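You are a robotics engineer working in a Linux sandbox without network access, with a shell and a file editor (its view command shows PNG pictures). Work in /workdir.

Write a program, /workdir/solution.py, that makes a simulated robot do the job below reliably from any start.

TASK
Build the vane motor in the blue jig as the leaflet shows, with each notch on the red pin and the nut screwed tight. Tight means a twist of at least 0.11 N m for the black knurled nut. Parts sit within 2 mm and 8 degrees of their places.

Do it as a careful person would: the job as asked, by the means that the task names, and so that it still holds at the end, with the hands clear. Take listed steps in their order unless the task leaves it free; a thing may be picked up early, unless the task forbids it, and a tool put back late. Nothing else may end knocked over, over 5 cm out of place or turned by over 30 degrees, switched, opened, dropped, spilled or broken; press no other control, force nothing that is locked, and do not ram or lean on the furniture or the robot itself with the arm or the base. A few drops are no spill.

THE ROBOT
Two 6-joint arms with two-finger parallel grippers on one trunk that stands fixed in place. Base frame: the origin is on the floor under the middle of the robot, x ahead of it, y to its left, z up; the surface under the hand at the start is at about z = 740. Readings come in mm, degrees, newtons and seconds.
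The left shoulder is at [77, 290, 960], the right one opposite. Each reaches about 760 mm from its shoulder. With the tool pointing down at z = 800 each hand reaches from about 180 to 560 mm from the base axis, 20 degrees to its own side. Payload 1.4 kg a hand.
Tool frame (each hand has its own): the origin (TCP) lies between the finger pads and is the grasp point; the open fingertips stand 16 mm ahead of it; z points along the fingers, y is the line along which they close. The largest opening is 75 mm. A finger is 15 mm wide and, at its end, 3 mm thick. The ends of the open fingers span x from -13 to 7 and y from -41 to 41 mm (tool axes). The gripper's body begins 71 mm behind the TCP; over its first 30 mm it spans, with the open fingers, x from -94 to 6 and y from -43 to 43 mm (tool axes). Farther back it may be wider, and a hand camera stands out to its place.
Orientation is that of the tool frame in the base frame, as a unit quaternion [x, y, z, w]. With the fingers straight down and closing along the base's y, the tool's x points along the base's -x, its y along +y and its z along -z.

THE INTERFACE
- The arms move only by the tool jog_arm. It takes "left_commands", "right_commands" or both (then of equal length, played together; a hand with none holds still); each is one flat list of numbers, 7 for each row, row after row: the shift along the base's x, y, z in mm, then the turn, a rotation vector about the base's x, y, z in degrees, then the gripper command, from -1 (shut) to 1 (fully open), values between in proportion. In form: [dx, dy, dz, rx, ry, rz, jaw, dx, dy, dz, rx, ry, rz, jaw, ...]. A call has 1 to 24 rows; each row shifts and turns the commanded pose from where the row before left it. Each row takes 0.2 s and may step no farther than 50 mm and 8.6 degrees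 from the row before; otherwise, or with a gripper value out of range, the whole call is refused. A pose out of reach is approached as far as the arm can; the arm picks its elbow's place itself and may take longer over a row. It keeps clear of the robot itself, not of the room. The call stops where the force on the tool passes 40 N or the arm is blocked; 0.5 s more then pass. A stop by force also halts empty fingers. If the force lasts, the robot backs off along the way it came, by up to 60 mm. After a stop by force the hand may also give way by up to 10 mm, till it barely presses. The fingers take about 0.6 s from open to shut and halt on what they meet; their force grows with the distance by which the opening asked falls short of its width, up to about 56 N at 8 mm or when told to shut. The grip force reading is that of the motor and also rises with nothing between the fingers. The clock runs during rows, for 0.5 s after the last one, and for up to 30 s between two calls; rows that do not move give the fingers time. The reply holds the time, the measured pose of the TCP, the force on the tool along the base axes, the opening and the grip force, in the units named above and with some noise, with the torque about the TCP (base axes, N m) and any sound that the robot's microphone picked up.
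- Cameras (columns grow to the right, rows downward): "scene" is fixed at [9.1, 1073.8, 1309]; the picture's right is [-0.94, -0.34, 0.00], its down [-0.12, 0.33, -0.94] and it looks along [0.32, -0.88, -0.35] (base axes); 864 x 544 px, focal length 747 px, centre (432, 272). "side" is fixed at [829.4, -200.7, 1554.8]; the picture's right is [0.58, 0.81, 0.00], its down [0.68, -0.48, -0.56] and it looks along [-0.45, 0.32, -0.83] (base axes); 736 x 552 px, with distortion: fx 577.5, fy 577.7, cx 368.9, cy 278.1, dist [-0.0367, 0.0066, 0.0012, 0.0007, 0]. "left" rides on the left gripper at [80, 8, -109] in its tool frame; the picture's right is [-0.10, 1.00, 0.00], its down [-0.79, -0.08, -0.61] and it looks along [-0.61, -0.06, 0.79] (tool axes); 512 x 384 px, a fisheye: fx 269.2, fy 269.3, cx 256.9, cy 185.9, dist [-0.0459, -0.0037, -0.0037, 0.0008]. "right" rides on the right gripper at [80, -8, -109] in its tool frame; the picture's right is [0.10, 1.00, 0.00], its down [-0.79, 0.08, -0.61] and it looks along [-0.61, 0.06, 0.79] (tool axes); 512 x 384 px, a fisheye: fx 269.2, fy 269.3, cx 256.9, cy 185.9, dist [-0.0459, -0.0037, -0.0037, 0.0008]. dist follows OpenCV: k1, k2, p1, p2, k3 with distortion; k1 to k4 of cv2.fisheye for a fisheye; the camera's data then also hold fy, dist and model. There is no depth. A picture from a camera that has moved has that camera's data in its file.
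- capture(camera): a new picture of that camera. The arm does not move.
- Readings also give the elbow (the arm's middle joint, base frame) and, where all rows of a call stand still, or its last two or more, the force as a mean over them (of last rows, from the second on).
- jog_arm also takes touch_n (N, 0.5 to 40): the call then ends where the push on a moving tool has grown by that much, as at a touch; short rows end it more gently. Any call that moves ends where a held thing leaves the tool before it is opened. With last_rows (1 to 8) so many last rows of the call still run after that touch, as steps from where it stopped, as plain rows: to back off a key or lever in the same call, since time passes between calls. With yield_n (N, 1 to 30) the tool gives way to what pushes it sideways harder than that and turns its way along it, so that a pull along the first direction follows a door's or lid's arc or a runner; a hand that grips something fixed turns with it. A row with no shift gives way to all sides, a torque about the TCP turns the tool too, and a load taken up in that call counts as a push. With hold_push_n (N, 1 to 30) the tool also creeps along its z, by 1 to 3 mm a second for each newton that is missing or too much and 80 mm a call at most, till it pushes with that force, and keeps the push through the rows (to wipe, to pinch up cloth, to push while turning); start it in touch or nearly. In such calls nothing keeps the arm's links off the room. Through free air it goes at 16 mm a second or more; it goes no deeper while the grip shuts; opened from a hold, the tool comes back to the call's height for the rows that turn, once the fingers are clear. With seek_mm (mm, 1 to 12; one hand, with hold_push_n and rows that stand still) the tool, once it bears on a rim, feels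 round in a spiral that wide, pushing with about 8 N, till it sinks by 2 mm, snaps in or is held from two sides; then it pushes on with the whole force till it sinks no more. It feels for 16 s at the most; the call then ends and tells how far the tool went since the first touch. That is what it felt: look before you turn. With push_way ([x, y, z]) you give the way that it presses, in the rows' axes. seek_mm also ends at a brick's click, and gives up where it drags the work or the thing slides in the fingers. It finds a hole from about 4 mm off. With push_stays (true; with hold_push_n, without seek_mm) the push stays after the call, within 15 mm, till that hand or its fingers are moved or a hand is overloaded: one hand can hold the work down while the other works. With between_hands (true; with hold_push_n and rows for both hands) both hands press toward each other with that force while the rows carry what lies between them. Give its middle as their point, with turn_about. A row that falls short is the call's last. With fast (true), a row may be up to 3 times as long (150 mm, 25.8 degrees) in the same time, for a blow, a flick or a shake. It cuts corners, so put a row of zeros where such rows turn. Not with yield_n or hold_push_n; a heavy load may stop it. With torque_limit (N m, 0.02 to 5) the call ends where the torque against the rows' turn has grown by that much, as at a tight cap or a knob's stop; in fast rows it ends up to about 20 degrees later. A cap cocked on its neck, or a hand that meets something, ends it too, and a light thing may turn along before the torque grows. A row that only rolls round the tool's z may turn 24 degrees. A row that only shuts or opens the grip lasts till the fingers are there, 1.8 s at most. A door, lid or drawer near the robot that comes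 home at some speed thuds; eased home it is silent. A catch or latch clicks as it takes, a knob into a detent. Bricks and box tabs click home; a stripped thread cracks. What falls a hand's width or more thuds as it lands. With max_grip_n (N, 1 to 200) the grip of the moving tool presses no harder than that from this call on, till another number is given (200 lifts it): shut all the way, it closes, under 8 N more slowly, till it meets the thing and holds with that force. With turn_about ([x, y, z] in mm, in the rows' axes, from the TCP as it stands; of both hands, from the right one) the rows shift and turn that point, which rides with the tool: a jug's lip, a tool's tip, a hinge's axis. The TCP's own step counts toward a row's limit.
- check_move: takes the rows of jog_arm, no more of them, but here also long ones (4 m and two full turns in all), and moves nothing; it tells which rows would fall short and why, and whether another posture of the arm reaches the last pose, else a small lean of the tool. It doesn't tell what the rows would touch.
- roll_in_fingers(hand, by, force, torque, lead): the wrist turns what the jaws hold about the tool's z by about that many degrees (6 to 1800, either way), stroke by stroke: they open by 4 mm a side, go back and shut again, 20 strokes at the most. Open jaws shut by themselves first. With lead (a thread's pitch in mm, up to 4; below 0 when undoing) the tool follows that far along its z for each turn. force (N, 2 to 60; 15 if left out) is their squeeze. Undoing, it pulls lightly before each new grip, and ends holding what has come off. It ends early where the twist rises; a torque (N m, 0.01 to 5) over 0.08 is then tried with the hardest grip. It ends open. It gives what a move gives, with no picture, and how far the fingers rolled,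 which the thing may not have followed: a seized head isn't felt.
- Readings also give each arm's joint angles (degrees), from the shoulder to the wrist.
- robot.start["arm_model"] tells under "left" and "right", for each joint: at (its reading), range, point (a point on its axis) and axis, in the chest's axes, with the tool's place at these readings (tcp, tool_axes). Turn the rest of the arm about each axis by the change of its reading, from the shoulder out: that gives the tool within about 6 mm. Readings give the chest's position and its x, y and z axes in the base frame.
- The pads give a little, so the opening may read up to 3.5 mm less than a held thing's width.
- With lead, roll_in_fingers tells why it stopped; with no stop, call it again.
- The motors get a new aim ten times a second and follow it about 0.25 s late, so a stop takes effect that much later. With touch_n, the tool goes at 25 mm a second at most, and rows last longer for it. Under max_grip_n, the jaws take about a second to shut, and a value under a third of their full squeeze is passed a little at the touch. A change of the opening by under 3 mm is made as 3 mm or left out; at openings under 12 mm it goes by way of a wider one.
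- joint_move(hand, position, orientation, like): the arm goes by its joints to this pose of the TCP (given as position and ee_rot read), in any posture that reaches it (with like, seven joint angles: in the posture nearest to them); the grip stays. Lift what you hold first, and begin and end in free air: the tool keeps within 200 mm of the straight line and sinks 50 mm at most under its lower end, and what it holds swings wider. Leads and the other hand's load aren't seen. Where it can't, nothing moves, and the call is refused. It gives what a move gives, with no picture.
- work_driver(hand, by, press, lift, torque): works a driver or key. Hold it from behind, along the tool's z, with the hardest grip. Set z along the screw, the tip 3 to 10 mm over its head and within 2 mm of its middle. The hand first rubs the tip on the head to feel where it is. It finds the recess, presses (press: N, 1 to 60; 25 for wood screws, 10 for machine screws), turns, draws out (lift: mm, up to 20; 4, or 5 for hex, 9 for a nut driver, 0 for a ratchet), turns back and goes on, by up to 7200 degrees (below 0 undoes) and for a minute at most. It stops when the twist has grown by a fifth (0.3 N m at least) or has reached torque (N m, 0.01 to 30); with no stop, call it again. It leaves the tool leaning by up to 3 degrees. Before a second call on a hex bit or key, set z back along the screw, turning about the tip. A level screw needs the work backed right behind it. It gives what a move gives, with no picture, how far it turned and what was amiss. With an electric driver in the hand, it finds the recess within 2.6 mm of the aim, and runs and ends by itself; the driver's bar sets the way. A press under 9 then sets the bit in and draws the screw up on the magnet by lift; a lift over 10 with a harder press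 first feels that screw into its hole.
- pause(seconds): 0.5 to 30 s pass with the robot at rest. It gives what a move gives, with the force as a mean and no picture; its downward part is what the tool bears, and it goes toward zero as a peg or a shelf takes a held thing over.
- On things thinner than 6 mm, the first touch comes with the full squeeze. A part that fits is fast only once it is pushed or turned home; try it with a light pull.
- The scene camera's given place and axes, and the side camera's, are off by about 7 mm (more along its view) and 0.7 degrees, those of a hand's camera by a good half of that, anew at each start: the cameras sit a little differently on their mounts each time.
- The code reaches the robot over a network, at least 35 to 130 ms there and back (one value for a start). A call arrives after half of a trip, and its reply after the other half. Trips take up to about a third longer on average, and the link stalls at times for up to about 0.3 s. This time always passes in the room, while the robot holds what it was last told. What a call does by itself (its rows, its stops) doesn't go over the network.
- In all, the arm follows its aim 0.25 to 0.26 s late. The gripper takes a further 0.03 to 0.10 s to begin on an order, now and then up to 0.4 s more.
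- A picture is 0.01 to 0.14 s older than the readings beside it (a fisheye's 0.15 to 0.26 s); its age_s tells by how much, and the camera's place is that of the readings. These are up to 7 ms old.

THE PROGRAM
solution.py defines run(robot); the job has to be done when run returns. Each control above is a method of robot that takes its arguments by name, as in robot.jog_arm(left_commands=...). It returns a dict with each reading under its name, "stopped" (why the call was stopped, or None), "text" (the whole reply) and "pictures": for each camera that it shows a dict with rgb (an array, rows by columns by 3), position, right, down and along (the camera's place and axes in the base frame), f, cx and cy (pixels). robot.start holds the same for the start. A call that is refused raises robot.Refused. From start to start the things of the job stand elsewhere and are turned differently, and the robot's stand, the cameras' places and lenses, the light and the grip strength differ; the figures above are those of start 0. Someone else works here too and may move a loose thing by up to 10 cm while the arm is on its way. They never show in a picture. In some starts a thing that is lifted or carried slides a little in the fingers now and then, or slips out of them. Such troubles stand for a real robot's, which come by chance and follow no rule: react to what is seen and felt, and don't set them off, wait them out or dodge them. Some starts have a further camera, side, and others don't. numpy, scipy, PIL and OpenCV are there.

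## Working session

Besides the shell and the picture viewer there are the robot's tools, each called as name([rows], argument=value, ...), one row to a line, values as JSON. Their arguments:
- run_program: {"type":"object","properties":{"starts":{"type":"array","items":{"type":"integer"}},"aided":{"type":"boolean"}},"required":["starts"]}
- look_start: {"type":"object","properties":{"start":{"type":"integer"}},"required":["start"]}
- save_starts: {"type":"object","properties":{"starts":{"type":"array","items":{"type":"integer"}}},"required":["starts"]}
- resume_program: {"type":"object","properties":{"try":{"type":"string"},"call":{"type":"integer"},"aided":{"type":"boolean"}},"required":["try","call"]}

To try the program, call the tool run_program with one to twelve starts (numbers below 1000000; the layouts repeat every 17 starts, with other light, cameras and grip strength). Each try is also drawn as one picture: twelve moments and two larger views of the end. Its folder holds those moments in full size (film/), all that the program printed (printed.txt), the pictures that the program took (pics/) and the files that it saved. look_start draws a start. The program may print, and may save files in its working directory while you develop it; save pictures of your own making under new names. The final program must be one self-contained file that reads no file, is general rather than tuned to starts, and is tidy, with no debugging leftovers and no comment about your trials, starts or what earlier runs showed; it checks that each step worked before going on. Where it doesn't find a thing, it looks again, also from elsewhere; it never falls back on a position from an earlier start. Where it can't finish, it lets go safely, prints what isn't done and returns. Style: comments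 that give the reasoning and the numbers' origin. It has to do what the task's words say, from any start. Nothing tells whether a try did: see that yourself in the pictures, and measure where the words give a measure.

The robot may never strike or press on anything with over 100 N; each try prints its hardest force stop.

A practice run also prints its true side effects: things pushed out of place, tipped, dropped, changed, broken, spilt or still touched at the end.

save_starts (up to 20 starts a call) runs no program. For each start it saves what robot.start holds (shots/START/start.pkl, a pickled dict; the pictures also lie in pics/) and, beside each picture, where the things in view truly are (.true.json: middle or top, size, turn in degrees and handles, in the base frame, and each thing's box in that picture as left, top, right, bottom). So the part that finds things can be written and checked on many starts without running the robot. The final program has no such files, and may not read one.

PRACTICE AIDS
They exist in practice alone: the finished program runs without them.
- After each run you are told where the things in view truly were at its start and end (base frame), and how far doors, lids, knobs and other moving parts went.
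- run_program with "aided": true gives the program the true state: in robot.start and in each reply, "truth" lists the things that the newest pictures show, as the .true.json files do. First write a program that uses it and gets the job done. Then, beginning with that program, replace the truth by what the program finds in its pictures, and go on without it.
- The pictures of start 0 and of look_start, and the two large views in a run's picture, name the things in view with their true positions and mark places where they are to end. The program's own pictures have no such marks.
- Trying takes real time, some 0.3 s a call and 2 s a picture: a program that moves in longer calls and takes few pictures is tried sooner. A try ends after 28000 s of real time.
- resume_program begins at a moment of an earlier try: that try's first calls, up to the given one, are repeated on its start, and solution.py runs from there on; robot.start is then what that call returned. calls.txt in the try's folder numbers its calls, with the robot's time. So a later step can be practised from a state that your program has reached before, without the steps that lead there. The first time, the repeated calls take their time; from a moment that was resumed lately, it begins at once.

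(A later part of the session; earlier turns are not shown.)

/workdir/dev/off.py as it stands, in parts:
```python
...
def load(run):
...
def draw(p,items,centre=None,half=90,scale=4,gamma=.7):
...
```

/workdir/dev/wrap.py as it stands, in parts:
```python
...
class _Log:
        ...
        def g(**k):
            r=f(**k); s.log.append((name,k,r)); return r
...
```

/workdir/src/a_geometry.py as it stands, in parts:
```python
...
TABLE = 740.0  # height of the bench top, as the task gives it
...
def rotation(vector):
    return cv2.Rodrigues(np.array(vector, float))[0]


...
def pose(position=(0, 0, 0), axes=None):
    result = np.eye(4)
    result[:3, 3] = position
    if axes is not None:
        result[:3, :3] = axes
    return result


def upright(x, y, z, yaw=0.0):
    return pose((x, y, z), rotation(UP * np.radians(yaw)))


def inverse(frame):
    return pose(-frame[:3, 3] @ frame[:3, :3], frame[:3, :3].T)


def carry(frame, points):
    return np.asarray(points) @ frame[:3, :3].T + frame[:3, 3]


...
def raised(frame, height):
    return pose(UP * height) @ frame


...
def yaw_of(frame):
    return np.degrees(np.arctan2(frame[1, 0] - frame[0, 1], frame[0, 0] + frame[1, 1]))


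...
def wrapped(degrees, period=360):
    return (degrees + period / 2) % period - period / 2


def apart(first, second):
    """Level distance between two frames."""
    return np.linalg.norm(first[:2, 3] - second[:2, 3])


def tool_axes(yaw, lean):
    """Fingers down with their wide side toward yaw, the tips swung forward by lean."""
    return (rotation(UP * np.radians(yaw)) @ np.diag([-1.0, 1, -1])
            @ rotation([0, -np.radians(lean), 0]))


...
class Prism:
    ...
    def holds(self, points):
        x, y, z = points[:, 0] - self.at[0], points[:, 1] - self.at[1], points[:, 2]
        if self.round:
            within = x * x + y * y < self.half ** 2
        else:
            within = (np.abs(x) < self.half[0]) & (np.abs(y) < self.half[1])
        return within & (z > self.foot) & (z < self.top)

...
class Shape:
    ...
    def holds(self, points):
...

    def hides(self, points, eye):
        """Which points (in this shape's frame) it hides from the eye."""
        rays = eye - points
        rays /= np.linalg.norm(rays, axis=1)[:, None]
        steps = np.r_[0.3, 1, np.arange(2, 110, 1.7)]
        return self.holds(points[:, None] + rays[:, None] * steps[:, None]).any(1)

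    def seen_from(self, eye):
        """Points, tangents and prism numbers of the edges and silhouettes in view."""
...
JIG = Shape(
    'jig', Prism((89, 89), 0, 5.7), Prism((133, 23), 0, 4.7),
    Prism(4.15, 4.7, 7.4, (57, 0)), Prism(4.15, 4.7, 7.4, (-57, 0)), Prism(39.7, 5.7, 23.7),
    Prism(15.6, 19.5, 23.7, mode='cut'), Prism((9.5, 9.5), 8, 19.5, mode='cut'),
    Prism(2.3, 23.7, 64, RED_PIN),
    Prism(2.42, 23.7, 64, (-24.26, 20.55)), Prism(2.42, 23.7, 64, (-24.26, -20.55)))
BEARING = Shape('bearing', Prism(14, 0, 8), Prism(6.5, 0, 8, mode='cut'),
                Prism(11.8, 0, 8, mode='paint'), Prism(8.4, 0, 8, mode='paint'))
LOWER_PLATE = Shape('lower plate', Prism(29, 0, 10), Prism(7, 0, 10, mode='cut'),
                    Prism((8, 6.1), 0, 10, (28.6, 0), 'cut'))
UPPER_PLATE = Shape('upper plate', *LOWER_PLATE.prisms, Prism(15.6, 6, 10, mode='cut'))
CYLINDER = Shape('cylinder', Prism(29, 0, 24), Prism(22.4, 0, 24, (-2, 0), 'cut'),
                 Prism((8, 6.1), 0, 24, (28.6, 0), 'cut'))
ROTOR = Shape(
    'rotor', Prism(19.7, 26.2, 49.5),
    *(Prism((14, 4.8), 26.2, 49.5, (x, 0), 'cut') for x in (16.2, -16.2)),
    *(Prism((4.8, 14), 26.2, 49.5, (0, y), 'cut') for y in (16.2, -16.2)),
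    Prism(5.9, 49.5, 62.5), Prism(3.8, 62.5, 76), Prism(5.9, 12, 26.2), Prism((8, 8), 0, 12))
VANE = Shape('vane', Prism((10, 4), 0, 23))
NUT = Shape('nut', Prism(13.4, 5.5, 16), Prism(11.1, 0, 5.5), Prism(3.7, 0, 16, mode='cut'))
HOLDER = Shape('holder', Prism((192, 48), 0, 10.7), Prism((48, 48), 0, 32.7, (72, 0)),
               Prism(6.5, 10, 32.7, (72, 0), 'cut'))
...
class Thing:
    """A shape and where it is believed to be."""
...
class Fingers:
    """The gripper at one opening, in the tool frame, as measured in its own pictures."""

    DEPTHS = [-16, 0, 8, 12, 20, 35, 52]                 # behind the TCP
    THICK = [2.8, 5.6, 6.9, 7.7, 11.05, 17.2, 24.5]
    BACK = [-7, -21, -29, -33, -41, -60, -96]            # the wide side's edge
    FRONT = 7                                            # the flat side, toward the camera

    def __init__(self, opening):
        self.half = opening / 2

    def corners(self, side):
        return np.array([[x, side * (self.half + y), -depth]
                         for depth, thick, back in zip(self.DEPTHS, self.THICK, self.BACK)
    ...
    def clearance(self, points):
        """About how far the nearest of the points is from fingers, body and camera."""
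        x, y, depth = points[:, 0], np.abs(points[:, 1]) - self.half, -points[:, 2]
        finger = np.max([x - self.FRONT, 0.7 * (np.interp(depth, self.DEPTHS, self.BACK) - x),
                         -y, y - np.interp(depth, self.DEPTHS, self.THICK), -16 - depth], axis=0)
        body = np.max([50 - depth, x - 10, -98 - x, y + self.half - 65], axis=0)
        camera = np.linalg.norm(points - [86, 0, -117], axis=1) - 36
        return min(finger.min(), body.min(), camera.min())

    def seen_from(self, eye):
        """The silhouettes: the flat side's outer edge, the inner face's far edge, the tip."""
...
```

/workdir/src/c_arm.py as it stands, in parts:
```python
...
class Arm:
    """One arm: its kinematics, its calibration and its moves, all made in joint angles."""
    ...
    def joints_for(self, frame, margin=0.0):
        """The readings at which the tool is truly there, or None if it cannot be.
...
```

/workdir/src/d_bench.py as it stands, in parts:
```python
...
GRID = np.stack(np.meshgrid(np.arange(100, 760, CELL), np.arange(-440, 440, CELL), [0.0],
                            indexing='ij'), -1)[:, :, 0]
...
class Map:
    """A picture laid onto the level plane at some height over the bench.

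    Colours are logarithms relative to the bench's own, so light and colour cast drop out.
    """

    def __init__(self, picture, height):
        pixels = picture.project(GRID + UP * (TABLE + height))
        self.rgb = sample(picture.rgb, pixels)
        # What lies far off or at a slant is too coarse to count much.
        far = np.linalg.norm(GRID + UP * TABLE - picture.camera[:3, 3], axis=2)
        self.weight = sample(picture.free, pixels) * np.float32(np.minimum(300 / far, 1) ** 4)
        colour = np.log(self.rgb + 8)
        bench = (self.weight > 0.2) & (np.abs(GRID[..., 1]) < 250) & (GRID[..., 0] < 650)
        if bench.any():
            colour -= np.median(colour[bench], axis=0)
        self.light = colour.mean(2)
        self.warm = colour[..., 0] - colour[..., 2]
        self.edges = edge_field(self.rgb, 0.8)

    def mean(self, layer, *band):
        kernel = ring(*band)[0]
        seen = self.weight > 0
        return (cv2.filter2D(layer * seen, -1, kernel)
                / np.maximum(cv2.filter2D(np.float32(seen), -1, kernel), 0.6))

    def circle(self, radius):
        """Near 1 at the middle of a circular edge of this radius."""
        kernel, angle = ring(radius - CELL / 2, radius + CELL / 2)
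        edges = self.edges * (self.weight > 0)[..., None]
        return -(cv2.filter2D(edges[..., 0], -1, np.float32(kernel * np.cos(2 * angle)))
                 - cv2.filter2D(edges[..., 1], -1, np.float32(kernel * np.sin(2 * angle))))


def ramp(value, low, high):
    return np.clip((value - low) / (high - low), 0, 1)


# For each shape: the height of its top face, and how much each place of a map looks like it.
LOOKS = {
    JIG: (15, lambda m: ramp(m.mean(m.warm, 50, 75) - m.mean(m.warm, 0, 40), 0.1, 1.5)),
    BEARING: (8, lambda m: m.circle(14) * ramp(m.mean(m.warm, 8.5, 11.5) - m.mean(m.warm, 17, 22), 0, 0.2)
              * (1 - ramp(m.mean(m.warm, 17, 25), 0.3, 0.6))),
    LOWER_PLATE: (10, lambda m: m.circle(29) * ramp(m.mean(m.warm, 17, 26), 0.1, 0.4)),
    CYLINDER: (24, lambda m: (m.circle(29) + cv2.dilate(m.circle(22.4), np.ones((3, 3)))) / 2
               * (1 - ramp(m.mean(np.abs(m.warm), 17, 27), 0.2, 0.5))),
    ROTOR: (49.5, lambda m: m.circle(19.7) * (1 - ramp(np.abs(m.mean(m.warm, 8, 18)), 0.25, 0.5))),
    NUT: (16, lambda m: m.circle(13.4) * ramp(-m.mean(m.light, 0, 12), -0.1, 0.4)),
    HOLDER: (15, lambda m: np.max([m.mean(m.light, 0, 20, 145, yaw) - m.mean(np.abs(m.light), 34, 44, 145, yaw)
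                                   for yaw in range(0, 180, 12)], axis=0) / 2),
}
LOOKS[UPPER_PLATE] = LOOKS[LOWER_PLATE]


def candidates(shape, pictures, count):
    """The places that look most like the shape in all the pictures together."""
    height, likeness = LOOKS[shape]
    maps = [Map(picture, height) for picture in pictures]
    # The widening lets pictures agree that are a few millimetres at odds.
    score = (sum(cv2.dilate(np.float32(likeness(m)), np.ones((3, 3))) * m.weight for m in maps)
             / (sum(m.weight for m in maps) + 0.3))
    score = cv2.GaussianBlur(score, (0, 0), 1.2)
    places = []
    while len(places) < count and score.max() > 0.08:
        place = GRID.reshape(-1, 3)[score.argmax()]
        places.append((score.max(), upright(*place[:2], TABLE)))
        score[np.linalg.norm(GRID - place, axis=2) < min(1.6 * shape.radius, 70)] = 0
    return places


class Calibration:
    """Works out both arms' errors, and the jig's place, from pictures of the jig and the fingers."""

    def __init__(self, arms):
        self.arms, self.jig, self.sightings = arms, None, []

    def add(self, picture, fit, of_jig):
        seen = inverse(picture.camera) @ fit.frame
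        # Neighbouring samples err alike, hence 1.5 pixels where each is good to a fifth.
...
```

```bash
cd /workdir && python3 - <<'E'
s=open('src/d_bench.py').read()
a=s.index("# For each shape: the height"); b=s.index("class Calibration")
s=s[:a]+'''# For each shape: the height of its top face, and how much each place of a map looks like it.
# The rotor's slots are edges that run across a circle of 14 mm, and so count below zero.
LOOKS = {
    JIG: (15, lambda m: ramp(m.mean(m.warm, 50, 75) - m.mean(m.warm, 0, 40), 0.1, 1.5)),
    HOLDER: (15, lambda m: np.max([m.mean(m.light, 0, 20, 145, yaw) - m.mean(np.abs(m.light), 34, 44, 145, yaw)
                                   for yaw in range(0, 180, 12)], axis=0) * 1.5),
    LOWER_PLATE: (10, lambda m: m.circle(29) * ramp(m.mean(m.warm, 17, 26), 0.1, 0.4)),
    BEARING: (8, lambda m: m.circle(14) * ramp(m.mean(m.warm, 8.5, 11.5) - m.mean(m.warm, 17, 22), 0, 0.2)
              * ramp(m.mean(m.warm, 17, 25), 0.6, 0.3)),
    CYLINDER: (24, lambda m: (m.circle(29) + cv2.dilate(m.circle(22.4), np.ones((3, 3)))) / 2
               * ramp(m.mean(np.abs(m.warm), 17, 27), 0.5, 0.2)),
    ROTOR: (49.5, lambda m: (m.circle(19.7) - m.circle(14)) * ramp(np.abs(m.mean(m.warm, 8, 18)), 0.6, 0.3)),
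    NUT: (16, lambda m: m.circle(13.4) * ramp(m.mean(m.light, 0, 12), 0.1, -0.4)),
}
LOOKS[UPPER_PLATE] = LOOKS[LOWER_PLATE]


def candidates(shape, pictures, count, taken=()):
    """The places that look most like the shape in all the pictures together."""
    height, likeness = LOOKS[shape]
    score = weight = 0
    for picture in pictures:
        view = Map(picture, height)
        # The leaflet's drawings lie on white paper, not on the bench.
        like = likeness(view) * ramp(view.mean(view.light, 32, 44), 0.55, 0.3) ** (shape is not HOLDER)
        # The widening lets pictures agree that are a few millimetres at odds.
        score = score + cv2.dilate(np.float32(like), np.ones((3, 3))) * view.weight
        weight = weight + view.weight
    score = cv2.GaussianBlur(score / (weight + 0.3), (0, 0), 1.2)
    for thing in taken:
        if thing.frame[2, 3] < TABLE + 2:
            score[thing.shape.covers(carry(inverse(thing.frame), GRID))] = 0
    places = []
    while len(places) < count and score.max() > 0.1:
        place = GRID.reshape(-1, 3)[score.argmax()]
        places.append((score.max(), upright(*place[:2], TABLE)))
        score[np.linalg.norm(GRID - place, axis=2) < min(1.6 * shape.radius, 70)] = 0
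    return places


'''+s[b:]
open('src/d_bench.py','w').write(s)
s=open('src/a_geometry.py').read()
s=s.replace('''    def hides(self, points, eye):''','''    def covers(self, points, margin=0.0):
        """Which points lie under or over the shape, or within the margin of that."""
        xy, result = points[..., :2], False
        for prism in self.prisms:
            if prism.mode == 'add' and prism.round:
                result |= np.linalg.norm(xy - prism.at, axis=-1) < prism.half + margin
            elif prism.mode == 'add':
                result |= (np.abs(xy - prism.at) < prism.half + margin).all(-1)
        return result

    def hides(self, points, eye):''')
open('src/a_geometry.py','w').write(s)
E
cat > src/e_plan.py <<'E'
# ---------------------------------------------------------------- planning the grips

class Part:
    """How a shape is held.

    width: across the fingers. tips: how far the fingertips stay over its foot.
    period: the turn after which it is the same again (0 if it is round).
    """

    def __init__(self, width, tips, period):
        self.width, self.tips, self.period = width, tips, period
        self.open = min(75, width + 14)


PARTS = {BEARING: Part(28, 3, 0), LOWER_PLATE: Part(58, 3, 360), UPPER_PLATE: Part(58, 3, 360),
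         CYLINDER: Part(58, 12, 360), ROTOR: Part(39.4, 34, 90), VANE: Part(4, 13, 180),
         NUT: Part(26.8, 7, 0)}
LEANS = (0, 8, 16, 24, 30, 36)  # beyond these the camera comes down among the parts


class Grip:
    """An arm, and the tool's pose in the frame of the thing that it holds."""

    def __init__(self, arm, shape, yaw, lean):
        self.arm, self.shape, self.lean = arm, shape, lean
        axes = tool_axes(yaw, lean)
        # A round thing touches each finger along one upright line. A leaning finger
        # reaches lowest with its front corner, so that line is brought nearer to it.
        across = 0 if shape is VANE else 1 + lean / 12
        tip = axes @ [across, 0, 16]
        corner = axes @ [Fingers.FRONT, 0, 16]
        self.hold = pose([-tip[0], -tip[1], PARTS[shape].tips - corner[2]], axes)

    def cost(self, frame, rises, opening, obstacles, margin=3.0):
        """How awkward it is to hold the thing there and at these heights over it; inf if it can't be."""
        tool = frame @ self.hold
        cost = 0
        for rise in rises[::-1]:
            joints = self.arm.joints_for(raised(tool, rise), margin)
            if joints is None:
                return np.inf
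            room = np.degrees(np.minimum(joints - self.arm.limits[0], self.arm.limits[1] - joints))
            cost = max(cost, ramp(room[2], 50, 15) + ramp(room.min(), 10, 3))
        near = obstacles[np.linalg.norm(obstacles - tool[:3, 3], axis=1) < 200]
        near = carry(inverse(raised(tool, rises[0])), np.r_[near, [[0, 0, 0]]])
        clear = min(Fingers(width).clearance(near) for width in (opening, PARTS[self.shape].width))
        return np.inf if clear < 1.5 else cost + 3 * ramp(clear, 6, 1.5)


class Seat:
    """Where a thing is to go, and how far over that it starts to meet the parts round it.

    held: the height over the seat at which the fingers let go.
    """

    def __init__(self, frame, entry, held=0.0):
        self.frame, self.entry, self.held = frame, entry, held


def ways(arms, thing, seats, obstacles):
    """Every way to take the thing to one of the seats in one go, the best first.

    Each is its cost, the grip, and the seat turned the way that the thing arrives.
    """
    part, found = PARTS[thing.shape], []
    yaws = (0, 180) if thing.shape is VANE else range(0, 360, 6)
    turns = range(0, 360, part.period or 360)
    for arm in arms:
        for lean in LEANS:
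            grips = {yaw: Grip(arm, thing.shape, yaw, lean) for yaw in yaws}
            takes = {yaw: grip.cost(thing.frame, (0, 25), part.open, obstacles) for yaw, grip in grips.items()}
            if part.period == 0:
                best = min(takes, key=lambda yaw: takes[yaw] + 0.2 * abs(wrapped(yaw + yaw_of(thing.frame))) / 90)
                takes, turns = {best: takes[best]}, yaws
            for yaw, take in takes.items():
                for seat in seats if take < np.inf else ():
                    for turn in turns:
                        frame = seat.frame @ upright(0, 0, 0, turn)
                        put = grips[yaw].cost(frame, (seat.held, seat.entry + 8), part.width + 6, obstacles)
                        if put < np.inf:
                            found.append((take + put + lean / 20, grips[yaw], Seat(frame, seat.entry, seat.held)))
    return sorted(found, key=lambda way: way[0])


E
cat > dev/t14.py <<'E'
exec(open('dev/off.py').read())
import json
JG=[(500,100),(500,104),(500,-50),(466,3),(350,98),(400,100),(492,46),(455,106),(447,95),(352,95),(500,0),(441,-4),(549,152),(457,142),(489,137),(449,110),(403,155)]
def truth(s):
    T={}
    for f in glob.glob(f'/workdir/shots/{s}/pics/*.true.json'):
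        d=json.load(open(f)); d=d if isinstance(d,list) else d.get('things',d)
        for t in d: T[(t['name'],tuple(t.get('centre',t.get('middle',[0,0,0]))))]=t
    out=[]
    for (n,c),t in T.items():
        sh={'ball bearing':BEARING,'black knurled nut':NUT,'bronze end plate':LOWER_PLATE if t.get('tilt',0)>90 else UPPER_PLATE,'dark motor cylinder':CYLINDER,'slotted rotor':ROTOR,'fibre vane':VANE,'nylon parts holder':HOLDER}.get(n)
        if sh: out.append(Thing(sh,upright(c[0],c[1],744 if sh is VANE else 740,t['yaw']+(wrapped(-90-t['yaw'],180)*0-90 if sh is HOLDER else 180))))
    return out
if __name__=='__main__':
  for s in range(17):
    class R: start=pickle.load(open(f'shots/{s}/start.pkl','rb'))
    arms=[Arm(R,h) for h in('left','right')]; T=truth(s); jig=Thing(JIG,upright(*JG[s],740,90)); t0=time.time()
    wall=max(carry(t.frame,t.shape.points)[:,0].max() for t in T+[jig])+15
    W=np.array([[wall+.73*h,y,740+h] for h in range(0,260,10) for y in range(-300,300,15)])
    out=[]; done=[jig]
    for sh,z,en in ((BEARING,20,4),(LOWER_PLATE,24,43),(ROTOR,8,26),(CYLINDER,34,33),(VANE,0,0),(VANE,1,0),(VANE,2,0),(VANE,3,0),(UPPER_PLATE,58,26),(BEARING,64,20),(NUT,72,12)):
        if sh is VANE:
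            if z==0: slots=[Seat(jig.frame@upright(0,0,34,90*k)@upright(14.7,0,0),23.5,16) for k in range(4)]
            seats=slots
        else: seats=[Seat(jig.frame@upright(0,0,z),en)]
        best=None
        for th in [t for t in T if t.shape is sh]:
            ob=np.concatenate([carry(t.frame,t.shape.seen_from(np.array([300,0,3000.]))[0]) for t in T+done if t is not th]+[W])
            w=ways(arms,th,seats,ob)
            if w and (best is None or w[0][0]<best[0][0]): best=(w[0],th)
        if best is None: th=[t for t in T if t.shape is sh][0]; out.append(sh.name[:3].upper()+'(%d,%d)'%tuple(th.frame[:2,3])); fr=seats[0].frame
        else:
            (c,g,seat),th=best; fr=seat.frame; out.append('%s:%s%d/%d %.1f'%(sh.name[:3],g.arm.hand[0],g.lean,yaw_of(fr@g.hold@np.diag([-1,1,-1,1.])),c))
        if sh is VANE: slots=[x for x in slots if apart(x.frame,fr)>1]
        T.remove(th); th.frame=fr; done.append(th)
    print(s,' '.join(out),'%.0fs'%(time.time()-t0),flush=True)
E
python3 dev/t13.py 0 4 12 2>&1 | grep -v "eye\|\[" ; python3 dev/t14.py
```

```text
   0 252 0.92;   1 490 0.93;   2 551 0.96;   3 497 0.93;   5 207 0.95;   6 310 0.95;
   bearing  0.79*(-7,5) 0.78*(-9,3) 0.34@545,181 0.26@547,-53
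   plate  0.60*(-10,5) 0.43*(-12,4) 0.23@695,-45 0.17@227,227
   cylinder  0.77*(-9,5) 0.39@529,184 0.31@592,-63 0.30@439,-35
   rotor  0.78*(-10,3) 0.38@383,86 0.32@172,200 0.32@179,-185
   nut  0.59*(-8,7) 0.37@383,77 0.32@700,-44 0.29@167,-147
   nylon  0.37*(-17,5) 0.24@716,-120 0.22@436,-33 0.21@653,7
  t 15.3
   0 400 0.91;   1 633 0.96;   3 343 0.96;   4 228 0.94;   5 469 0.89;   6 471 0.90;   7 468 0.93;
   bearing  0.80*(-21,10) 0.70*(-15,6) 0.27@508,-155 0.25@505,175
   plate  0.63*(-24,9) 0.61*(-23,9) 0.52@536,-102 0.18@476,322
   cylinder  0.59*(-19,2) 0.44@403,-32 0.32@263,-14 0.28@352,-29
   rotor  0.60*(-21,4) 0.33@493,-162 0.31@509,-120 0.31@182,32
   nut  0.60@529,-102 0.46*(-16,4) 0.39@538,167 0.35@179,16
   nylon  0.52*(-8,5) 0.27@569,-176 0.24@268,-18 0.18@563,-32
  t 12.5
   1 437 0.91;   2 509 0.94;   3 470 0.95;   6 218 0.95;
   bearing  0.80*(-8,6) 0.45*(-3,5) 0.31@437,167 0.25@499,23
   plate  0.71*(-11,7) 0.56*(-11,9) 0.17@277,292 0.17@485,356
   cylinder  0.51*(-10,11) 0.31@544,26 0.26@388,17 0.25@608,46
   rotor  0.56*(6,6) 0.41@589,188 0.29@232,-309 0.27@176,-77
   nut  0.51*(-9,14) 0.31@550,157 0.30@626,181 0.27@589,203
   nylon  0.34*(7,8) 0.31@748,-65 0.17@679,-50 0.15@181,287
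  t 17.4
0 BEA(503,-141) low:l8/-90 1.7 rot:l0/71 0.0 cyl:l0/71 0.0 van:l0/90 3.7 van:r36/0 4.3 van:l0/-90 4.3 VAN(510,-49) upp:l8/84 2.8 BEA(331,-7) nut:r36/29 2.3 32s
1 BEA(322,-99) low:l8/-90 1.7 rot:r36/89 4.7 cyl:l8/-90 0.4 van:l0/89 3.2 van:r36/0 4.3 van:r36/89 4.6 VAN(457,-28) upp:l16/-90 3.3 BEA(454,-171) nut:l0/66 0.0 27s
2 BEA(606,-93) low:r16/90 2.5 rot:r8/102 0.7 CYL(571,9) van:r0/-90 3.6 van:r36/0 4.2 van:l30/-90 6.0 VAN(431,-179) upp:l30/-72 4.0 BEA(370,-82) nut:r0/137 0.1 30s
3 BEA(430,-280) low:l0/66 1.9 rot:r8/102 1.0 cyl:l16/-90 0.8 van:r36/89 4.2 van:l36/-90 4.2 van:r36/0 4.2 VAN(352,-174) upp:l0/71 2.0 BEA(545,40) nut:l0/71 0.0 26s
4 BEA(433,141) low:l8/-90 1.8 rot:l0/71 0.0 cyl:l0/-90 0.0 van:l0/-90 2.7 van:l0/0 2.8 van:r30/0 4.4 van:l36/-90 4.9 upp:l0/-102 2.0 BEA(319,-101) nut:l0/-36 0.0 29s
5 BEA(287,-116) low:l0/-84 2.0 rot:r16/77 1.0 cyl:l0/-90 0.0 van:l0/0 2.8 van:l0/-90 2.8 van:l0/89 3.9 van:r36/0 4.2 upp:r16/-18 4.8 BEA(279,-53) nut:r0/-66 0.9 28s
6 BEA(396,-180) low:l0/71 1.8 rot:r24/90 1.7 cyl:l0/77 0.0 van:l0/89 3.6 van:r36/89 4.2 van:r36/0 4.2 VAN(390,-65) UPP(591,98) BEA(591,11) nut:l0/77 0.9 44s
7 BEA(544,148) low:l8/-90 1.7 rot:l0/71 0.0 cyl:l0/-90 0.0 van:l0/0 2.7 van:l0/-90 4.0 van:r36/0 4.2 VAN(444,-67) upp:l16/77 3.4 BEA(372,25) nut:r24/41 2.0 30s
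8 BEA(529,-197) low:l8/-90 1.7 rot:l0/71 0.0 cyl:l0/-90 0.5 van:l0/0 2.7 van:l0/-90 3.1 van:l0/90 3.5 van:r36/0 4.2 upp:l0/-102 2.0 BEA(411,204) nut:l0/-138 0.0 31s
9 BEA(298,-234) low:r24/90 2.3 rot:l0/71 0.0 cyl:l0/71 0.1 van:l0/0 2.8 van:l0/-90 2.8 van:r30/0 4.2 van:l30/-90 4.9 upp:l16/-108 3.1 BEA(207,-13) nut:l0/-144 0.0 34s
10 BEA(366,-233) low:l24/-90 2.3 rot:r16/77 1.3 CYL(421,-5) van:r36/89 4.2 van:l36/0 4.2 van:l36/-90 4.2 VAN(341,-138) upp:l24/-84 3.7 BEA(585,-80) nut:r16/35 1.4 26s
11 BEA(539,68) low:l8/-90 1.7 rot:r0/107 0.1 cyl:r0/108 0.2 van:r36/0 4.2 van:r36/89 4.2 van:l36/-90 4.2 VAN(309,-131) upp:l0/66 2.0 BEA(510,-241) nut:l0/-150 0.0 25s
12 BEA(390,91) low:l0/96 1.8 rot:l36/-96 2.6 CYL(628,179) van:l0/89 2.8 van:l36/0 4.2 VAN(459,11) VAN(391,5) upp:l0/77 2.7 BEA(396,-88) nut:l36/0 2.9 30s
13 BEA(284,2) low:l8/-90 1.7 rot:l0/90 0.0 cyl:l0/90 0.0 van:l0/89 2.7 van:l0/-90 2.8 van:l0/0 2.8 van:r36/0 4.5 upp:l0/-96 2.3 BEA(527,96) nut:l8/35 0.4 24s
14 BEA(597,179) low:l8/-90 1.8 rot:l0/71 0.0 cyl:l0/90 0.0 van:l36/0 4.2 van:l36/-90 4.9 van:r36/89 5.0 VAN(525,-4) upp:l0/90 2.0 BEA(339,17) nut:r36/41 2.5 23s
15 BEA(301,-20) low:l8/-90 1.8 rot:l24/-90 1.2 cyl:l0/-90 0.0 van:l0/0 2.9 van:l0/-90 3.4 van:r36/0 4.2 VAN(448,-27) upp:l0/-102 2.0 BEA(352,-192) nut:r24/42 2.0 26s
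16 BEA(471,80) low:l0/-84 2.3 rot:l16/77 0.8 cyl:l8/71 0.4 van:l0/89 2.7 van:l0/-90 2.8 van:l0/0 2.8 van:r36/0 5.0 upp:l0/90 2.1 BEA(226,4) nut:l0/-132 0.0 36s
```

```bash
cd /workdir && python3 - <<'E'
s=open('src/d_bench.py').read()
s=s.replace('''        # The leaflet's drawings lie on white paper, not on the bench.
        like = likeness(view) * ramp(view.mean(view.light, 32, 44), 0.55, 0.3) ** (shape is not HOLDER)
''','''        like = likeness(view)
        if shape.radius < 30:  # the leaflet's drawings of parts have no bench round them
            like = like * ramp(view.mean(view.bare, 32, 48), 0.15, 0.4)
''')
s=s.replace('''        bench = (self.weight > 0.2) & (np.abs(GRID[..., 1]) < 250) & (GRID[..., 0] < 650)
        if bench.any():
            colour -= np.median(colour[bench], axis=0)
        self.light = colour.mean(2)
        self.warm = colour[..., 0] - colour[..., 2]
''','''        near = self.weight > 0.5 * self.weight.max()
        if near.any():
            green = 2 * colour[..., 1] - colour[..., 0] - colour[..., 2]
            colour -= np.median(colour[near & (green >= np.percentile(green[near], 75))], axis=0)
        self.light = colour.mean(2)
        self.warm = colour[..., 0] - colour[..., 2]
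        self.bare = np.float32((self.light < 0.45) & (np.abs(self.warm) < 0.2))
''')
s=s.replace("Colours are logarithms relative to the bench's own, so light and colour cast drop out.","Colours are logarithms relative to the green bench's, so light and colour cast drop out.")
open('src/d_bench.py','w').write(s)
s=open('src/a_geometry.py').read()
s=s.replace('''        camera = np.linalg.norm(points - [86, 0, -117], axis=1) - 36
''','''        camera = (np.abs((points - [87, 0, -118]) @ rotation([0, -0.66, 0])) - [24, 26, 14]).max(1)
''')
s=s.replace("BACK = [-7, -21, -29, -33, -41, -60, -96] ","BACK = [-6, -21, -29, -33, -41, -60, -96] ")
open('src/a_geometry.py','w').write(s)
s=open('src/e_plan.py').read()
s=s.replace('''    def __init__(self, arm, shape, yaw, lean):
        self.arm, self.shape, self.lean = arm, shape, lean
        axes = tool_axes(yaw, lean)
        # A round thing touches each finger along one upright line. A leaning finger
        # reaches lowest with its front corner, so that line is brought nearer to it.
        across = 0 if shape is VANE else 1 + lean / 12
''','''    def __init__(self, arm, shape, yaw, lean, across):
        """across: where the thing's axis crosses the fingertips' edge, along the tool's x."""
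        self.arm, self.shape, self.lean = arm, shape, lean
        axes = tool_axes(yaw, lean)
''')
s=s.replace('''        near = obstacles[np.linalg.norm(obstacles - tool[:3, 3], axis=1) < 200]
        near = carry(inverse(raised(tool, rises[0])), np.r_[near, [[0, 0, 0]]])
''','''        tips = frame[2, 3] + rises[0] + PARTS[self.shape].tips
        near = obstacles[(obstacles[:, 2] > tips) & (np.linalg.norm(obstacles - tool[:3, 3], axis=1) < 200)]
        near = carry(inverse(raised(tool, rises[0])), np.r_[near, [[0, 0, 0]]])
''')
s=s.replace('''    for arm in arms:
        for lean in LEANS:
            grips = {yaw: Grip(arm, thing.shape, yaw, lean) for yaw in yaws}
''','''    # A round thing touches each finger along one upright line. A leaning finger reaches
    # lowest with its front corner, so that line is brought nearer to it. A flat vane can
    # also be held by the back corner, which keeps the fingers away from the rotor's shaft.
    styles = ([(lean, across) for lean in LEANS for across in (0, -4)] if thing.shape is VANE
              else [(lean, 1 + lean / 12) for lean in LEANS])
    for arm in arms:
        for lean, across in styles:
            grips = {yaw: Grip(arm, thing.shape, yaw, lean, across) for yaw in yaws}
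''')
s=s.replace("found.append((take + put + lean / 20,","found.append((take + put + lean / 20 + 0.5 * (across < 0),")
open('src/e_plan.py','w').write(s)
s=open('dev/t14.py').read()
s=s.replace("seats=[Seat(jig.frame@upright(0,0,z),en)]","seats=[Seat(jig.frame@upright(0,0,z),en,1.5*(sh is BEARING))]")
s=s.replace("            seats=slots\n","""            seats=slots
            if z==0:
                for th in sorted([t for t in T if t.shape is VANE],key=lambda t:t.frame[0,3]):
                    ob=np.concatenate([carry(t.frame,t.shape.seen_from(np.array([300,0,3000.]))[0]) for t in T+done if t is not th]+[W])
                    out.append('\\n     '+' '.join('%-12s'%('%s%d/%d %.1f'%(w[0][1].arm.hand[0],w[0][1].lean,np.round(yaw_of(w[0][2].frame@w[0][1].hold@np.diag([-1,1,-1,1.]))),w[0][0]) if w else '-') for w in [ways(arms,th,[x],ob) for x in slots]))
            continue
""")
open('dev/t14.py','w').write(s)
E
python3 dev/t13.py 4 2>&1 | grep -v "eye\|\[" ; sed -i 's/for s in range(17):/for s in map(int,sys.argv[1:]):/' dev/t14.py; export OMP_NUM_THREADS=1 OPENBLAS_NUM_THREADS=1; python3 dev/t14.py 0 1 2 3 4 5 6 7 > /tmp/a.txt & python3 dev/t14.py 8 9 10 11 12 13 14 15 16 > /tmp/b.txt; wait; cat /tmp/a.txt /tmp/b.txt
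```

```text
   0 399 0.90;   1 633 0.96;   3 343 0.96;   4 228 0.94;   5 468 0.90;   6 470 0.90;   7 468 0.93;
   bearing  0.79*(-21,10) 0.70*(-15,6) 0.27@508,-155 0.25@505,175
   plate  0.62*(-24,9) 0.58*(-23,9) 0.13@161,304
   cylinder  0.59*(-19,2) 0.44@403,-32 0.31@263,-14 0.28@352,-29
   rotor  0.61*(-21,4) 0.30@182,32 0.28@493,-161 0.27@311,178
   nut  0.41*(-16,5) 0.35@179,16 0.25@502,38 0.20@500,-131
   nylon  0.66*(-8,5) 0.35@268,-18 0.33@569,-177 0.24@554,142
  t 13.2
0 bea:l0/83 0.0 low:l0/71 0.0 rot:l0/71 0.0 cyl:l0/71 0.0 
     l0/90 3.7    r30/0 3.5    r36/90 3.7   -            
     l0/90 4.0    r30/0 3.5    r36/90 3.7   -            
     -            r30/0 3.5    r36/90 3.7   -            
     -            r30/0 3.5    r36/90 3.7   -            upp:l8/84 0.6 bea:r36/18 1.8 nut:r36/17 1.8 30s
1 bea:l0/84 0.0 low:l0/71 0.0 rot:r36/89 4.7 cyl:l8/-90 0.4 
     l0/90 3.2    l30/0 3.2    l0/-90 3.4   -            
     l30/-90 4.1  l30/0 3.4    r36/90 3.8   -            
     -            r36/0 3.5    r36/90 3.8   -            
     -            r36/0 3.5    r36/90 3.8   -            upp:l16/-90 1.2 bea:l36/-108 1.8 nut:l0/-126 0.0 29s
2 bea:r0/101 0.5 low:r16/90 1.4 rot:r8/102 0.7 CYL(571,9) 
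     l30/-90 5.1  r30/0 3.2    r30/90 2.9   -            
     -            r30/0 3.2    r30/90 2.9   -            
     -            r30/0 3.2    r30/90 2.9   -            
     -            r30/0 3.2    r30/90 2.9   -            upp:l30/-72 1.5 bea:r30/-42 1.5 nut:r0/137 0.1 31s
3 bea:r8/95 0.6 low:l0/66 0.5 rot:r8/102 1.0 cyl:l16/-90 0.8 
     l30/-90 4.0  l30/0 2.9    r30/90 3.3   -            
     l30/-90 4.0  l30/0 2.9    r30/90 3.2   -            
     l30/-90 5.3  r30/0 2.9    r30/90 3.2   -            
     -            r30/0 2.9    r30/90 3.2   -            upp:l0/71 0.0 bea:l24/-108 1.2 nut:l0/71 0.0 29s
4 bea:l0/77 0.0 low:l0/71 0.2 rot:l0/71 0.0 cyl:l0/-90 0.0 
     l30/-90 4.1  l30/0 3.4    l0/-90 2.7   l0/0 2.8     
     l30/-90 5.4  r30/0 3.4    l0/-90 2.7   l0/0 2.8     
     -            r30/0 3.2    l0/-90 2.7   l0/0 2.8     
     l30/-90 4.9  r30/0 3.2    l0/-90 2.7   l0/0 2.8     upp:l0/-96 0.0 bea:l0/-144 0.0 nut:l0/-36 0.0 30s
5 bea:l0/84 0.0 low:l0/-90 0.2 rot:r16/77 1.0 cyl:l0/-90 0.0 
     l0/90 3.4    l30/0 2.9    l0/-90 2.8   l0/0 2.8     
     l0/90 3.5    r30/0 2.9    l0/-90 2.8   l0/0 2.8     
     l0/90 3.9    r30/0 2.9    l0/-90 3.2   l0/0 3.2     
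     l30/-90 5.3  r30/0 2.9    r30/90 3.2   -            upp:r16/-18 4.8 bea:l0/-126 0.0 nut:r0/-66 0.9 27s
6 bea:l36/-96 1.8 low:l0/71 0.0 rot:r24/90 1.7 cyl:l0/77 0.0 
     l0/90 3.6    l30/0 3.2    r30/90 2.9   -            
     l30/-90 4.1  l30/0 3.2    r30/90 2.9   -            
     l30/-90 4.2  l30/0 3.2    r30/90 2.9   -            
     l30/-90 4.9  r30/0 3.2    r30/90 2.9   -            upp:l24/-120 6.4 bea:l36/17 1.8 nut:l0/78 0.5 28s
7 bea:l0/84 0.0 low:l0/71 0.0 rot:l0/71 0.0 cyl:l0/-90 0.0 
     l0/90 2.9    r30/0 2.9    l0/-90 2.8   l0/0 2.7     
     l0/90 4.1    r30/0 2.9    r30/90 3.2   l0/0 3.9     
     l30/-90 6.2  r30/0 2.9    r30/90 3.2   -            
     l30/-90 4.4  r30/0 2.9    r30/90 3.2   -            upp:l16/77 1.1 bea:l0/23 0.0 nut:r30/71 1.5 27s
8 bea:l0/84 0.0 low:l0/71 0.2 rot:l0/71 0.0 cyl:l0/-90 0.5 
     l0/90 3.2    r30/0 2.9    l0/-90 2.8   l0/0 2.7     
     l0/90 3.4    r30/0 2.9    l0/-90 3.1   l0/0 3.0     
     l0/90 3.5    l30/0 2.9    l0/-90 3.1   l0/0 3.0     
     l36/-90 4.7  r30/0 2.9    r30/90 3.2   -            upp:l0/-96 0.0 bea:r24/48 1.2 nut:l0/-138 0.0 30s
9 bea:l0/77 0.0 low:l0/-90 0.6 rot:l0/71 0.0 cyl:l0/71 0.1 
     l30/-90 4.0  r30/0 3.1    l0/-90 2.8   l0/0 2.8     
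     l30/-90 5.8  r30/0 2.9    l0/-90 2.8   l0/0 2.8     
     l30/-90 6.0  r30/0 2.9    l0/-90 2.8   l0/0 2.8     
     l30/-90 4.1  r30/0 2.9    l0/-90 2.8   l0/0 2.8     upp:l16/-102 1.9 bea:r0/150 0.1 nut:l0/-144 0.0 31s
10 bea:r16/89 1.3 low:l0/77 1.2 rot:r16/77 1.3 CYL(421,-5) 
     l30/-90 4.1  l30/0 3.2    r30/90 2.9   -            
     l30/-90 4.1  l30/0 3.2    r30/90 2.9   -            
     l30/-90 4.1  l30/0 3.2    r30/90 2.9   -            
     l30/-90 4.1  l30/0 3.2    r30/90 2.9   -            upp:l24/-84 1.3 bea:r24/66 1.3 nut:l24/0 1.2 36s
11 bea:r0/101 0.1 low:l0/71 0.0 rot:r0/107 0.1 cyl:r0/108 0.2 
     l30/-90 4.0  l30/0 2.9    r30/90 3.6   -            
     l30/-90 4.0  l30/0 2.9    r30/90 3.4   -            
     l30/-90 4.0  r30/0 2.9    r30/90 3.2   -            
     r0/90 4.3    r30/0 2.9    r30/90 3.2   -            upp:l0/71 0.0 bea:l0/-150 0.3 nut:l0/-150 0.0 41s
12 bea:l0/89 0.0 low:l0/96 0.0 rot:l36/-96 2.5 CYL(628,179) 
     l0/90 2.8    l30/0 3.2    -            -            
     l0/90 2.8    l30/0 3.2    -            -            
     l0/90 3.3    l30/0 3.2    -            -            
     l30/-90 4.1  l30/0 3.2    -            -            upp:l0/77 0.7 bea:l0/96 0.1 nut:l36/-90 2.4 28s
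13 bea:l0/83 0.0 low:l0/90 0.0 rot:l0/90 0.0 cyl:l0/90 0.0 
     l0/90 2.7    l30/0 3.2    l0/-90 2.8   l0/0 2.8     
     l0/90 2.7    l30/0 3.2    l0/-90 2.8   l0/0 2.8     
     l0/90 2.7    l30/0 3.4    l0/-90 2.8   l0/0 2.8     
     l0/90 2.8    l24/0 3.5    l0/-90 2.9   l0/0 2.9     upp:l0/90 0.0 bea:l8/30 0.7 nut:l8/35 0.4 24s
14 bea:l8/84 0.4 low:l0/-90 0.0 rot:l0/71 0.0 cyl:l0/90 0.0 
     l30/-90 4.0  l30/0 2.9    r36/90 4.1   -            
     l30/-90 4.0  l30/0 2.9    r36/90 4.1   -            
     l30/-90 4.2  l30/0 2.9    r36/90 4.1   -            
     -            r36/0 4.9    r36/90 4.8   -            upp:l0/90 0.0 bea:l24/23 1.2 nut:r36/48 1.9 25s
15 bea:l0/83 0.0 low:l0/71 0.1 rot:l24/-90 1.2 cyl:l0/-90 0.0 
     l0/90 3.0    l30/0 2.9    l0/-90 2.9   l0/0 2.9     
     l0/90 3.5    l30/0 2.9    r30/90 3.2   l0/0 3.4     
     -            r30/0 2.9    r30/90 3.2   -            
     -            r30/0 2.9    r30/90 3.2   -            upp:l0/-96 0.0 bea:l24/-72 1.4 nut:r30/17 1.5 28s
16 bea:l0/84 0.0 low:l0/-90 0.6 rot:l16/77 0.8 cyl:l8/71 0.4 
     l0/90 2.7    l30/0 3.4    l0/-90 2.8   l0/0 2.8     
     l0/90 2.7    r36/0 3.4    l0/-90 2.8   l0/0 2.8     
     l0/90 2.7    r36/0 3.4    l0/-90 2.8   l0/0 2.8     
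     l0/90 2.7    r36/0 3.4    l0/-90 2.8   l0/0 2.8     upp:l0/90 0.1 bea:l0/30 0.0 nut:l0/-132 0.0 28s
```

```bash
cd /workdir
python3 - <<'E'
s=open('src/e_plan.py').read()
a=s.index("def ways(")
s=s[:a]+'''class Way:
    """One move of a thing: the grip, and the seat, turned the way that the thing arrives."""

    def __init__(self, cost, thing=None, grip=None, seat=None):
        self.cost, self.thing, self.grip, self.seat = cost, thing, grip, seat


def best_way(arms, thing, seat, obstacles, limit=np.inf):
    """The least awkward way to take the thing to the seat in one go."""
    shape, part, best = thing.shape, PARTS[thing.shape], Way(limit)
    yaws = (0, 180) if shape is VANE else range(0, 360, 6)
    for lean in LEANS:
        # A round thing touches each finger along one upright line. A leaning finger reaches
        # lowest with its front corner, so that line is brought nearer to it. A flat vane can
        # be held by either corner, which keeps the fingers away from the rotor's shaft.
        for across in (1, 6, -4) if shape is VANE else (1 + lean / 12,):
            for arm in arms:
                if lean / 20 >= best.cost:
                    break
                grips = [Grip(arm, shape, yaw, lean, across) for yaw in yaws]
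                takes = [lean / 20 + grip.cost(thing.frame, (0, 20), part.open, obstacles)
                         + 0.2 * np.abs((thing.frame @ grip.hold)[0, 1]) for grip in grips]
                for k in np.argsort(takes)[:None if part.period else 1]:
                    for turn in range(0, 360, part.period or 6):
                        if takes[k] < best.cost:
                            frame = seat.frame @ upright(0, 0, 0, turn)
                            cost = takes[k] + grips[k].cost(frame, seat.span(), part.width + 6, obstacles)
                            if cost < best.cost:
                                best = Way(cost, thing, grips[k], seat.at(frame))
    return best if best.grip else Way(np.inf)


'''
a=s.index("class Seat:"); b=s.index("class Way:")
s=s[:a]+'''class Seat:
    """Where a thing is to go, with three heights over that place.

    clear: its foot passes over all that is near. gate: it meets a close fit. loose: it is let go.
    """

    def __init__(self, frame, clear=0.0, gate=0.0, loose=0.0):
        self.frame, self.clear, self.gate, self.loose = frame, clear, gate, loose

    def at(self, frame):
        return Seat(frame, self.clear, self.gate, self.loose)

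    def span(self):
        return self.loose, self.clear + 6


'''+s[b:]
open('src/e_plan.py','w').write(s)
s=open('dev/t14.py').read()
a=s.index("    out=[]; done")
s=s[:a]+'''    out=[]; done=[jig]
    fmt=lambda w:'%s%d/%d %.1f'%(w.grip.arm.hand[0],w.grip.lean,np.round(yaw_of(w.seat.frame@w.grip.hold@np.diag([-1,1,-1,1.]))),w.cost) if w.grip else '-'
    obs=lambda th:np.concatenate([carry(t.frame,t.shape.seen_from(np.array([300,0,3000.]))[0]) for t in T+done if t is not th]+[W])
    for sh,z,en in ((BEARING,20,4),(LOWER_PLATE,24,43),(ROTOR,8,26),(CYLINDER,34,50),(VANE,0,0),(UPPER_PLATE,58,26),(BEARING,64,20),(NUT,72,12)):
        if sh is VANE:
            slots=[Seat(jig.frame@upright(0,0,34,90*k)@upright(14.7,0,0),23.5,23.5,16.5) for k in range(4)]
            for th in sorted([t for t in T if t.shape is VANE],key=lambda t:t.frame[0,3]):
                ob=obs(th); out.append('|'+','.join(fmt(best_way(arms,th,x,ob)) for x in slots))
            continue
        seat=Seat(jig.frame@upright(0,0,z),en,en,1.5*(sh is BEARING))
        w,th=min(((best_way(arms,th,seat,obs(th)),th) for th in T if th.shape is sh),key=lambda x:x[0].cost)
        if w.cost>2.5: out.append(sh.name[:3]+':'+fmt(w))
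        T.remove(th); th.frame=seat.frame; done.append(th)
    print(s,' '.join(out),'%.0fs'%(time.time()-t0),flush=True)
'''
open('dev/t14.py','w').write(s)
E
sed -i 's/VANE: Part(4, 13, 180)/VANE: Part(4, 14, 180)/' src/e_plan.py
export OMP_NUM_THREADS=1 OPENBLAS_NUM_THREADS=1; python3 dev/t14.py 0 1 2 3 4 5 6 7 > /tmp/a.txt & python3 dev/t14.py 8 9 10 11 12 13 14 15 16 > /tmp/b.txt; wait; cat /tmp/a.txt /tmp/b.txt
```

```text
0 |l0/90 1.1,r36/0 2.4,l8/-90 1.0,l8/0 1.3 |l0/90 1.2,r36/0 2.4,l0/-90 1.7,l16/0 3.0 |-,r36/0 2.4,r36/90 2.6,- |-,r36/0 2.4,r36/90 2.6,- 25s
1 rot:r36/90 4.7 |l0/90 0.7,l36/0 2.3,l8/-90 0.6,l8/0 0.9 |l8/90 1.5,r36/0 2.4,l8/-90 1.2,l8/0 1.5 |l16/90 3.9,r36/0 2.4,r36/90 2.6,l16/0 3.1 |-,r36/0 2.4,r36/90 2.6,- 20s
2 cyl:- |r8/90 1.8,r36/0 2.4,r0/-90 0.9,r16/0 2.3 |r8/90 1.8,r36/0 2.3,r0/-90 0.9,r16/0 2.3 |r8/90 1.8,r36/0 2.3,r0/-90 0.9,r16/0 2.3 |r8/90 1.8,r36/0 2.3,r0/-90 0.9,r16/0 2.3 23s
3 |l36/-90 2.3,l36/0 2.3,r36/90 2.4,r16/0 2.3 |l36/-90 2.3,l36/0 2.3,r36/90 2.3,r16/0 2.3 |r16/90 2.4,r36/0 2.3,r36/90 2.3,r16/0 2.3 |r16/90 2.4,r36/0 2.3,r36/90 2.3,r16/0 2.3 17s
4 |r8/90 1.2,l36/0 2.7,l0/-90 0.2,l0/0 0.2 |r8/90 1.2,r36/0 2.6,l0/-90 0.2,l0/0 0.2 |r8/90 1.2,r36/0 2.4,l0/-90 0.2,l0/0 0.2 |r8/90 1.2,r36/0 2.3,l0/-90 0.2,l0/0 0.2 6s
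5 |l0/90 0.7,r36/0 2.3,l0/-90 0.2,l0/0 0.2 |l0/90 0.8,r36/0 2.3,l0/-90 0.3,l0/0 0.3 |l0/90 1.3,r36/0 2.3,l8/-90 0.6,l8/0 0.6 |l24/-90 2.9,r36/0 2.3,l8/-90 0.8,l8/0 0.8 upp:r16/-18 4.7 15s
6 |l0/90 1.1,l36/0 2.3,l8/-90 1.2,l16/0 2.2 |l0/90 1.7,l36/0 2.3,l8/-90 1.2,l16/0 2.2 |l36/-90 2.4,r36/0 2.3,l8/-90 1.9,l16/0 2.2 |l24/-90 3.0,r36/0 2.3,r36/90 2.3,- upp:l24/-120 6.4 28s
7 |l0/90 0.3,r36/0 2.3,l0/-90 0.3,l0/0 0.4 |l8/90 1.3,r36/0 2.3,l8/-90 0.8,l8/0 0.8 |l24/-90 2.9,r36/0 2.3,r36/90 2.3,l16/0 2.6 |l30/-90 3.4,r36/0 2.3,r36/90 2.3,- 11s
8 |l0/90 0.5,r36/0 2.3,l0/-90 0.2,l0/0 0.2 |l0/90 0.6,r36/0 2.3,l0/-90 0.4,l0/0 0.4 |l0/90 0.6,l36/0 2.3,l0/-90 0.3,l0/0 0.4 |l36/-90 2.8,r36/0 2.3,r36/90 2.3,- 11s
9 |r8/90 1.1,r36/0 2.6,l0/-90 0.2,l0/0 0.2 |r8/90 1.1,r36/0 2.4,l0/-90 0.2,l0/0 0.2 |r8/90 1.1,r36/0 2.3,l0/-90 0.2,l0/0 0.2 |r8/90 1.1,r36/0 2.3,l0/-90 0.2,l0/0 0.2 9s
10 cyl:- |l36/-90 2.3,l36/0 2.3,r36/90 2.4,- |l36/-90 2.3,l36/0 2.3,r36/90 2.3,- |l36/-90 2.3,l36/0 2.3,r36/90 2.3,- |l36/-90 2.3,l36/0 2.3,r36/90 2.3,- 29s
11 |r8/90 0.7,l36/0 2.3,l8/-90 1.0,r8/0 0.9 |r8/90 0.7,l36/0 2.3,l8/-90 1.7,r8/0 0.9 |r8/90 0.7,r36/0 2.3,r36/90 2.3,r8/0 0.9 |r8/90 0.7,r36/0 2.3,r36/90 2.3,r8/0 0.9 9s
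12 rot:l36/-96 2.6 cyl:- |l0/90 0.2,l36/0 2.3,l8/-90 1.9,l16/0 2.4 |l0/90 0.3,l36/0 2.3,l8/-90 1.9,l16/0 2.4 |l8/90 0.8,l36/0 2.3,l8/-90 1.9,l16/0 2.4 |l8/90 1.6,l36/0 2.3,l16/-90 2.6,l16/0 2.5 18s
13 |l0/90 0.2,l36/0 2.3,l0/-90 0.2,l0/0 0.2 |l0/90 0.2,l36/0 2.3,l0/-90 0.2,l0/0 0.2 |l0/90 0.2,r36/0 2.6,l0/-90 0.2,l0/0 0.2 |l0/90 0.3,r36/0 2.6,l0/-90 0.3,l0/0 0.3 8s
14 |l8/90 0.7,l36/0 2.3,l8/-90 0.7,l8/0 0.7 |l8/90 1.2,l36/0 2.3,l8/-90 1.2,l8/0 1.2 |l16/90 2.8,l24/0 2.9,l16/-90 2.5,l16/0 2.5 |-,r36/0 3.7,r36/90 3.6,- 18s
15 |l0/90 0.4,l36/0 2.3,l0/-90 0.4,l0/0 0.4 |l8/90 1.1,l36/0 2.3,l8/-90 0.6,l8/0 0.6 |l8/90 1.5,r36/0 2.3,l8/-90 1.0,l8/0 1.0 |-,r36/0 2.3,r36/90 2.3,l16/0 2.4 20s
16 |l0/90 0.2,r36/0 2.4,l0/-90 0.2,l0/0 0.2 |l0/90 0.2,r36/0 2.3,l0/-90 0.2,l0/0 0.2 |l0/90 0.2,r36/0 2.3,l0/-90 0.2,l0/0 0.2 |l0/90 0.3,r36/0 2.3,l0/-90 0.3,l0/0 0.3 9s
```

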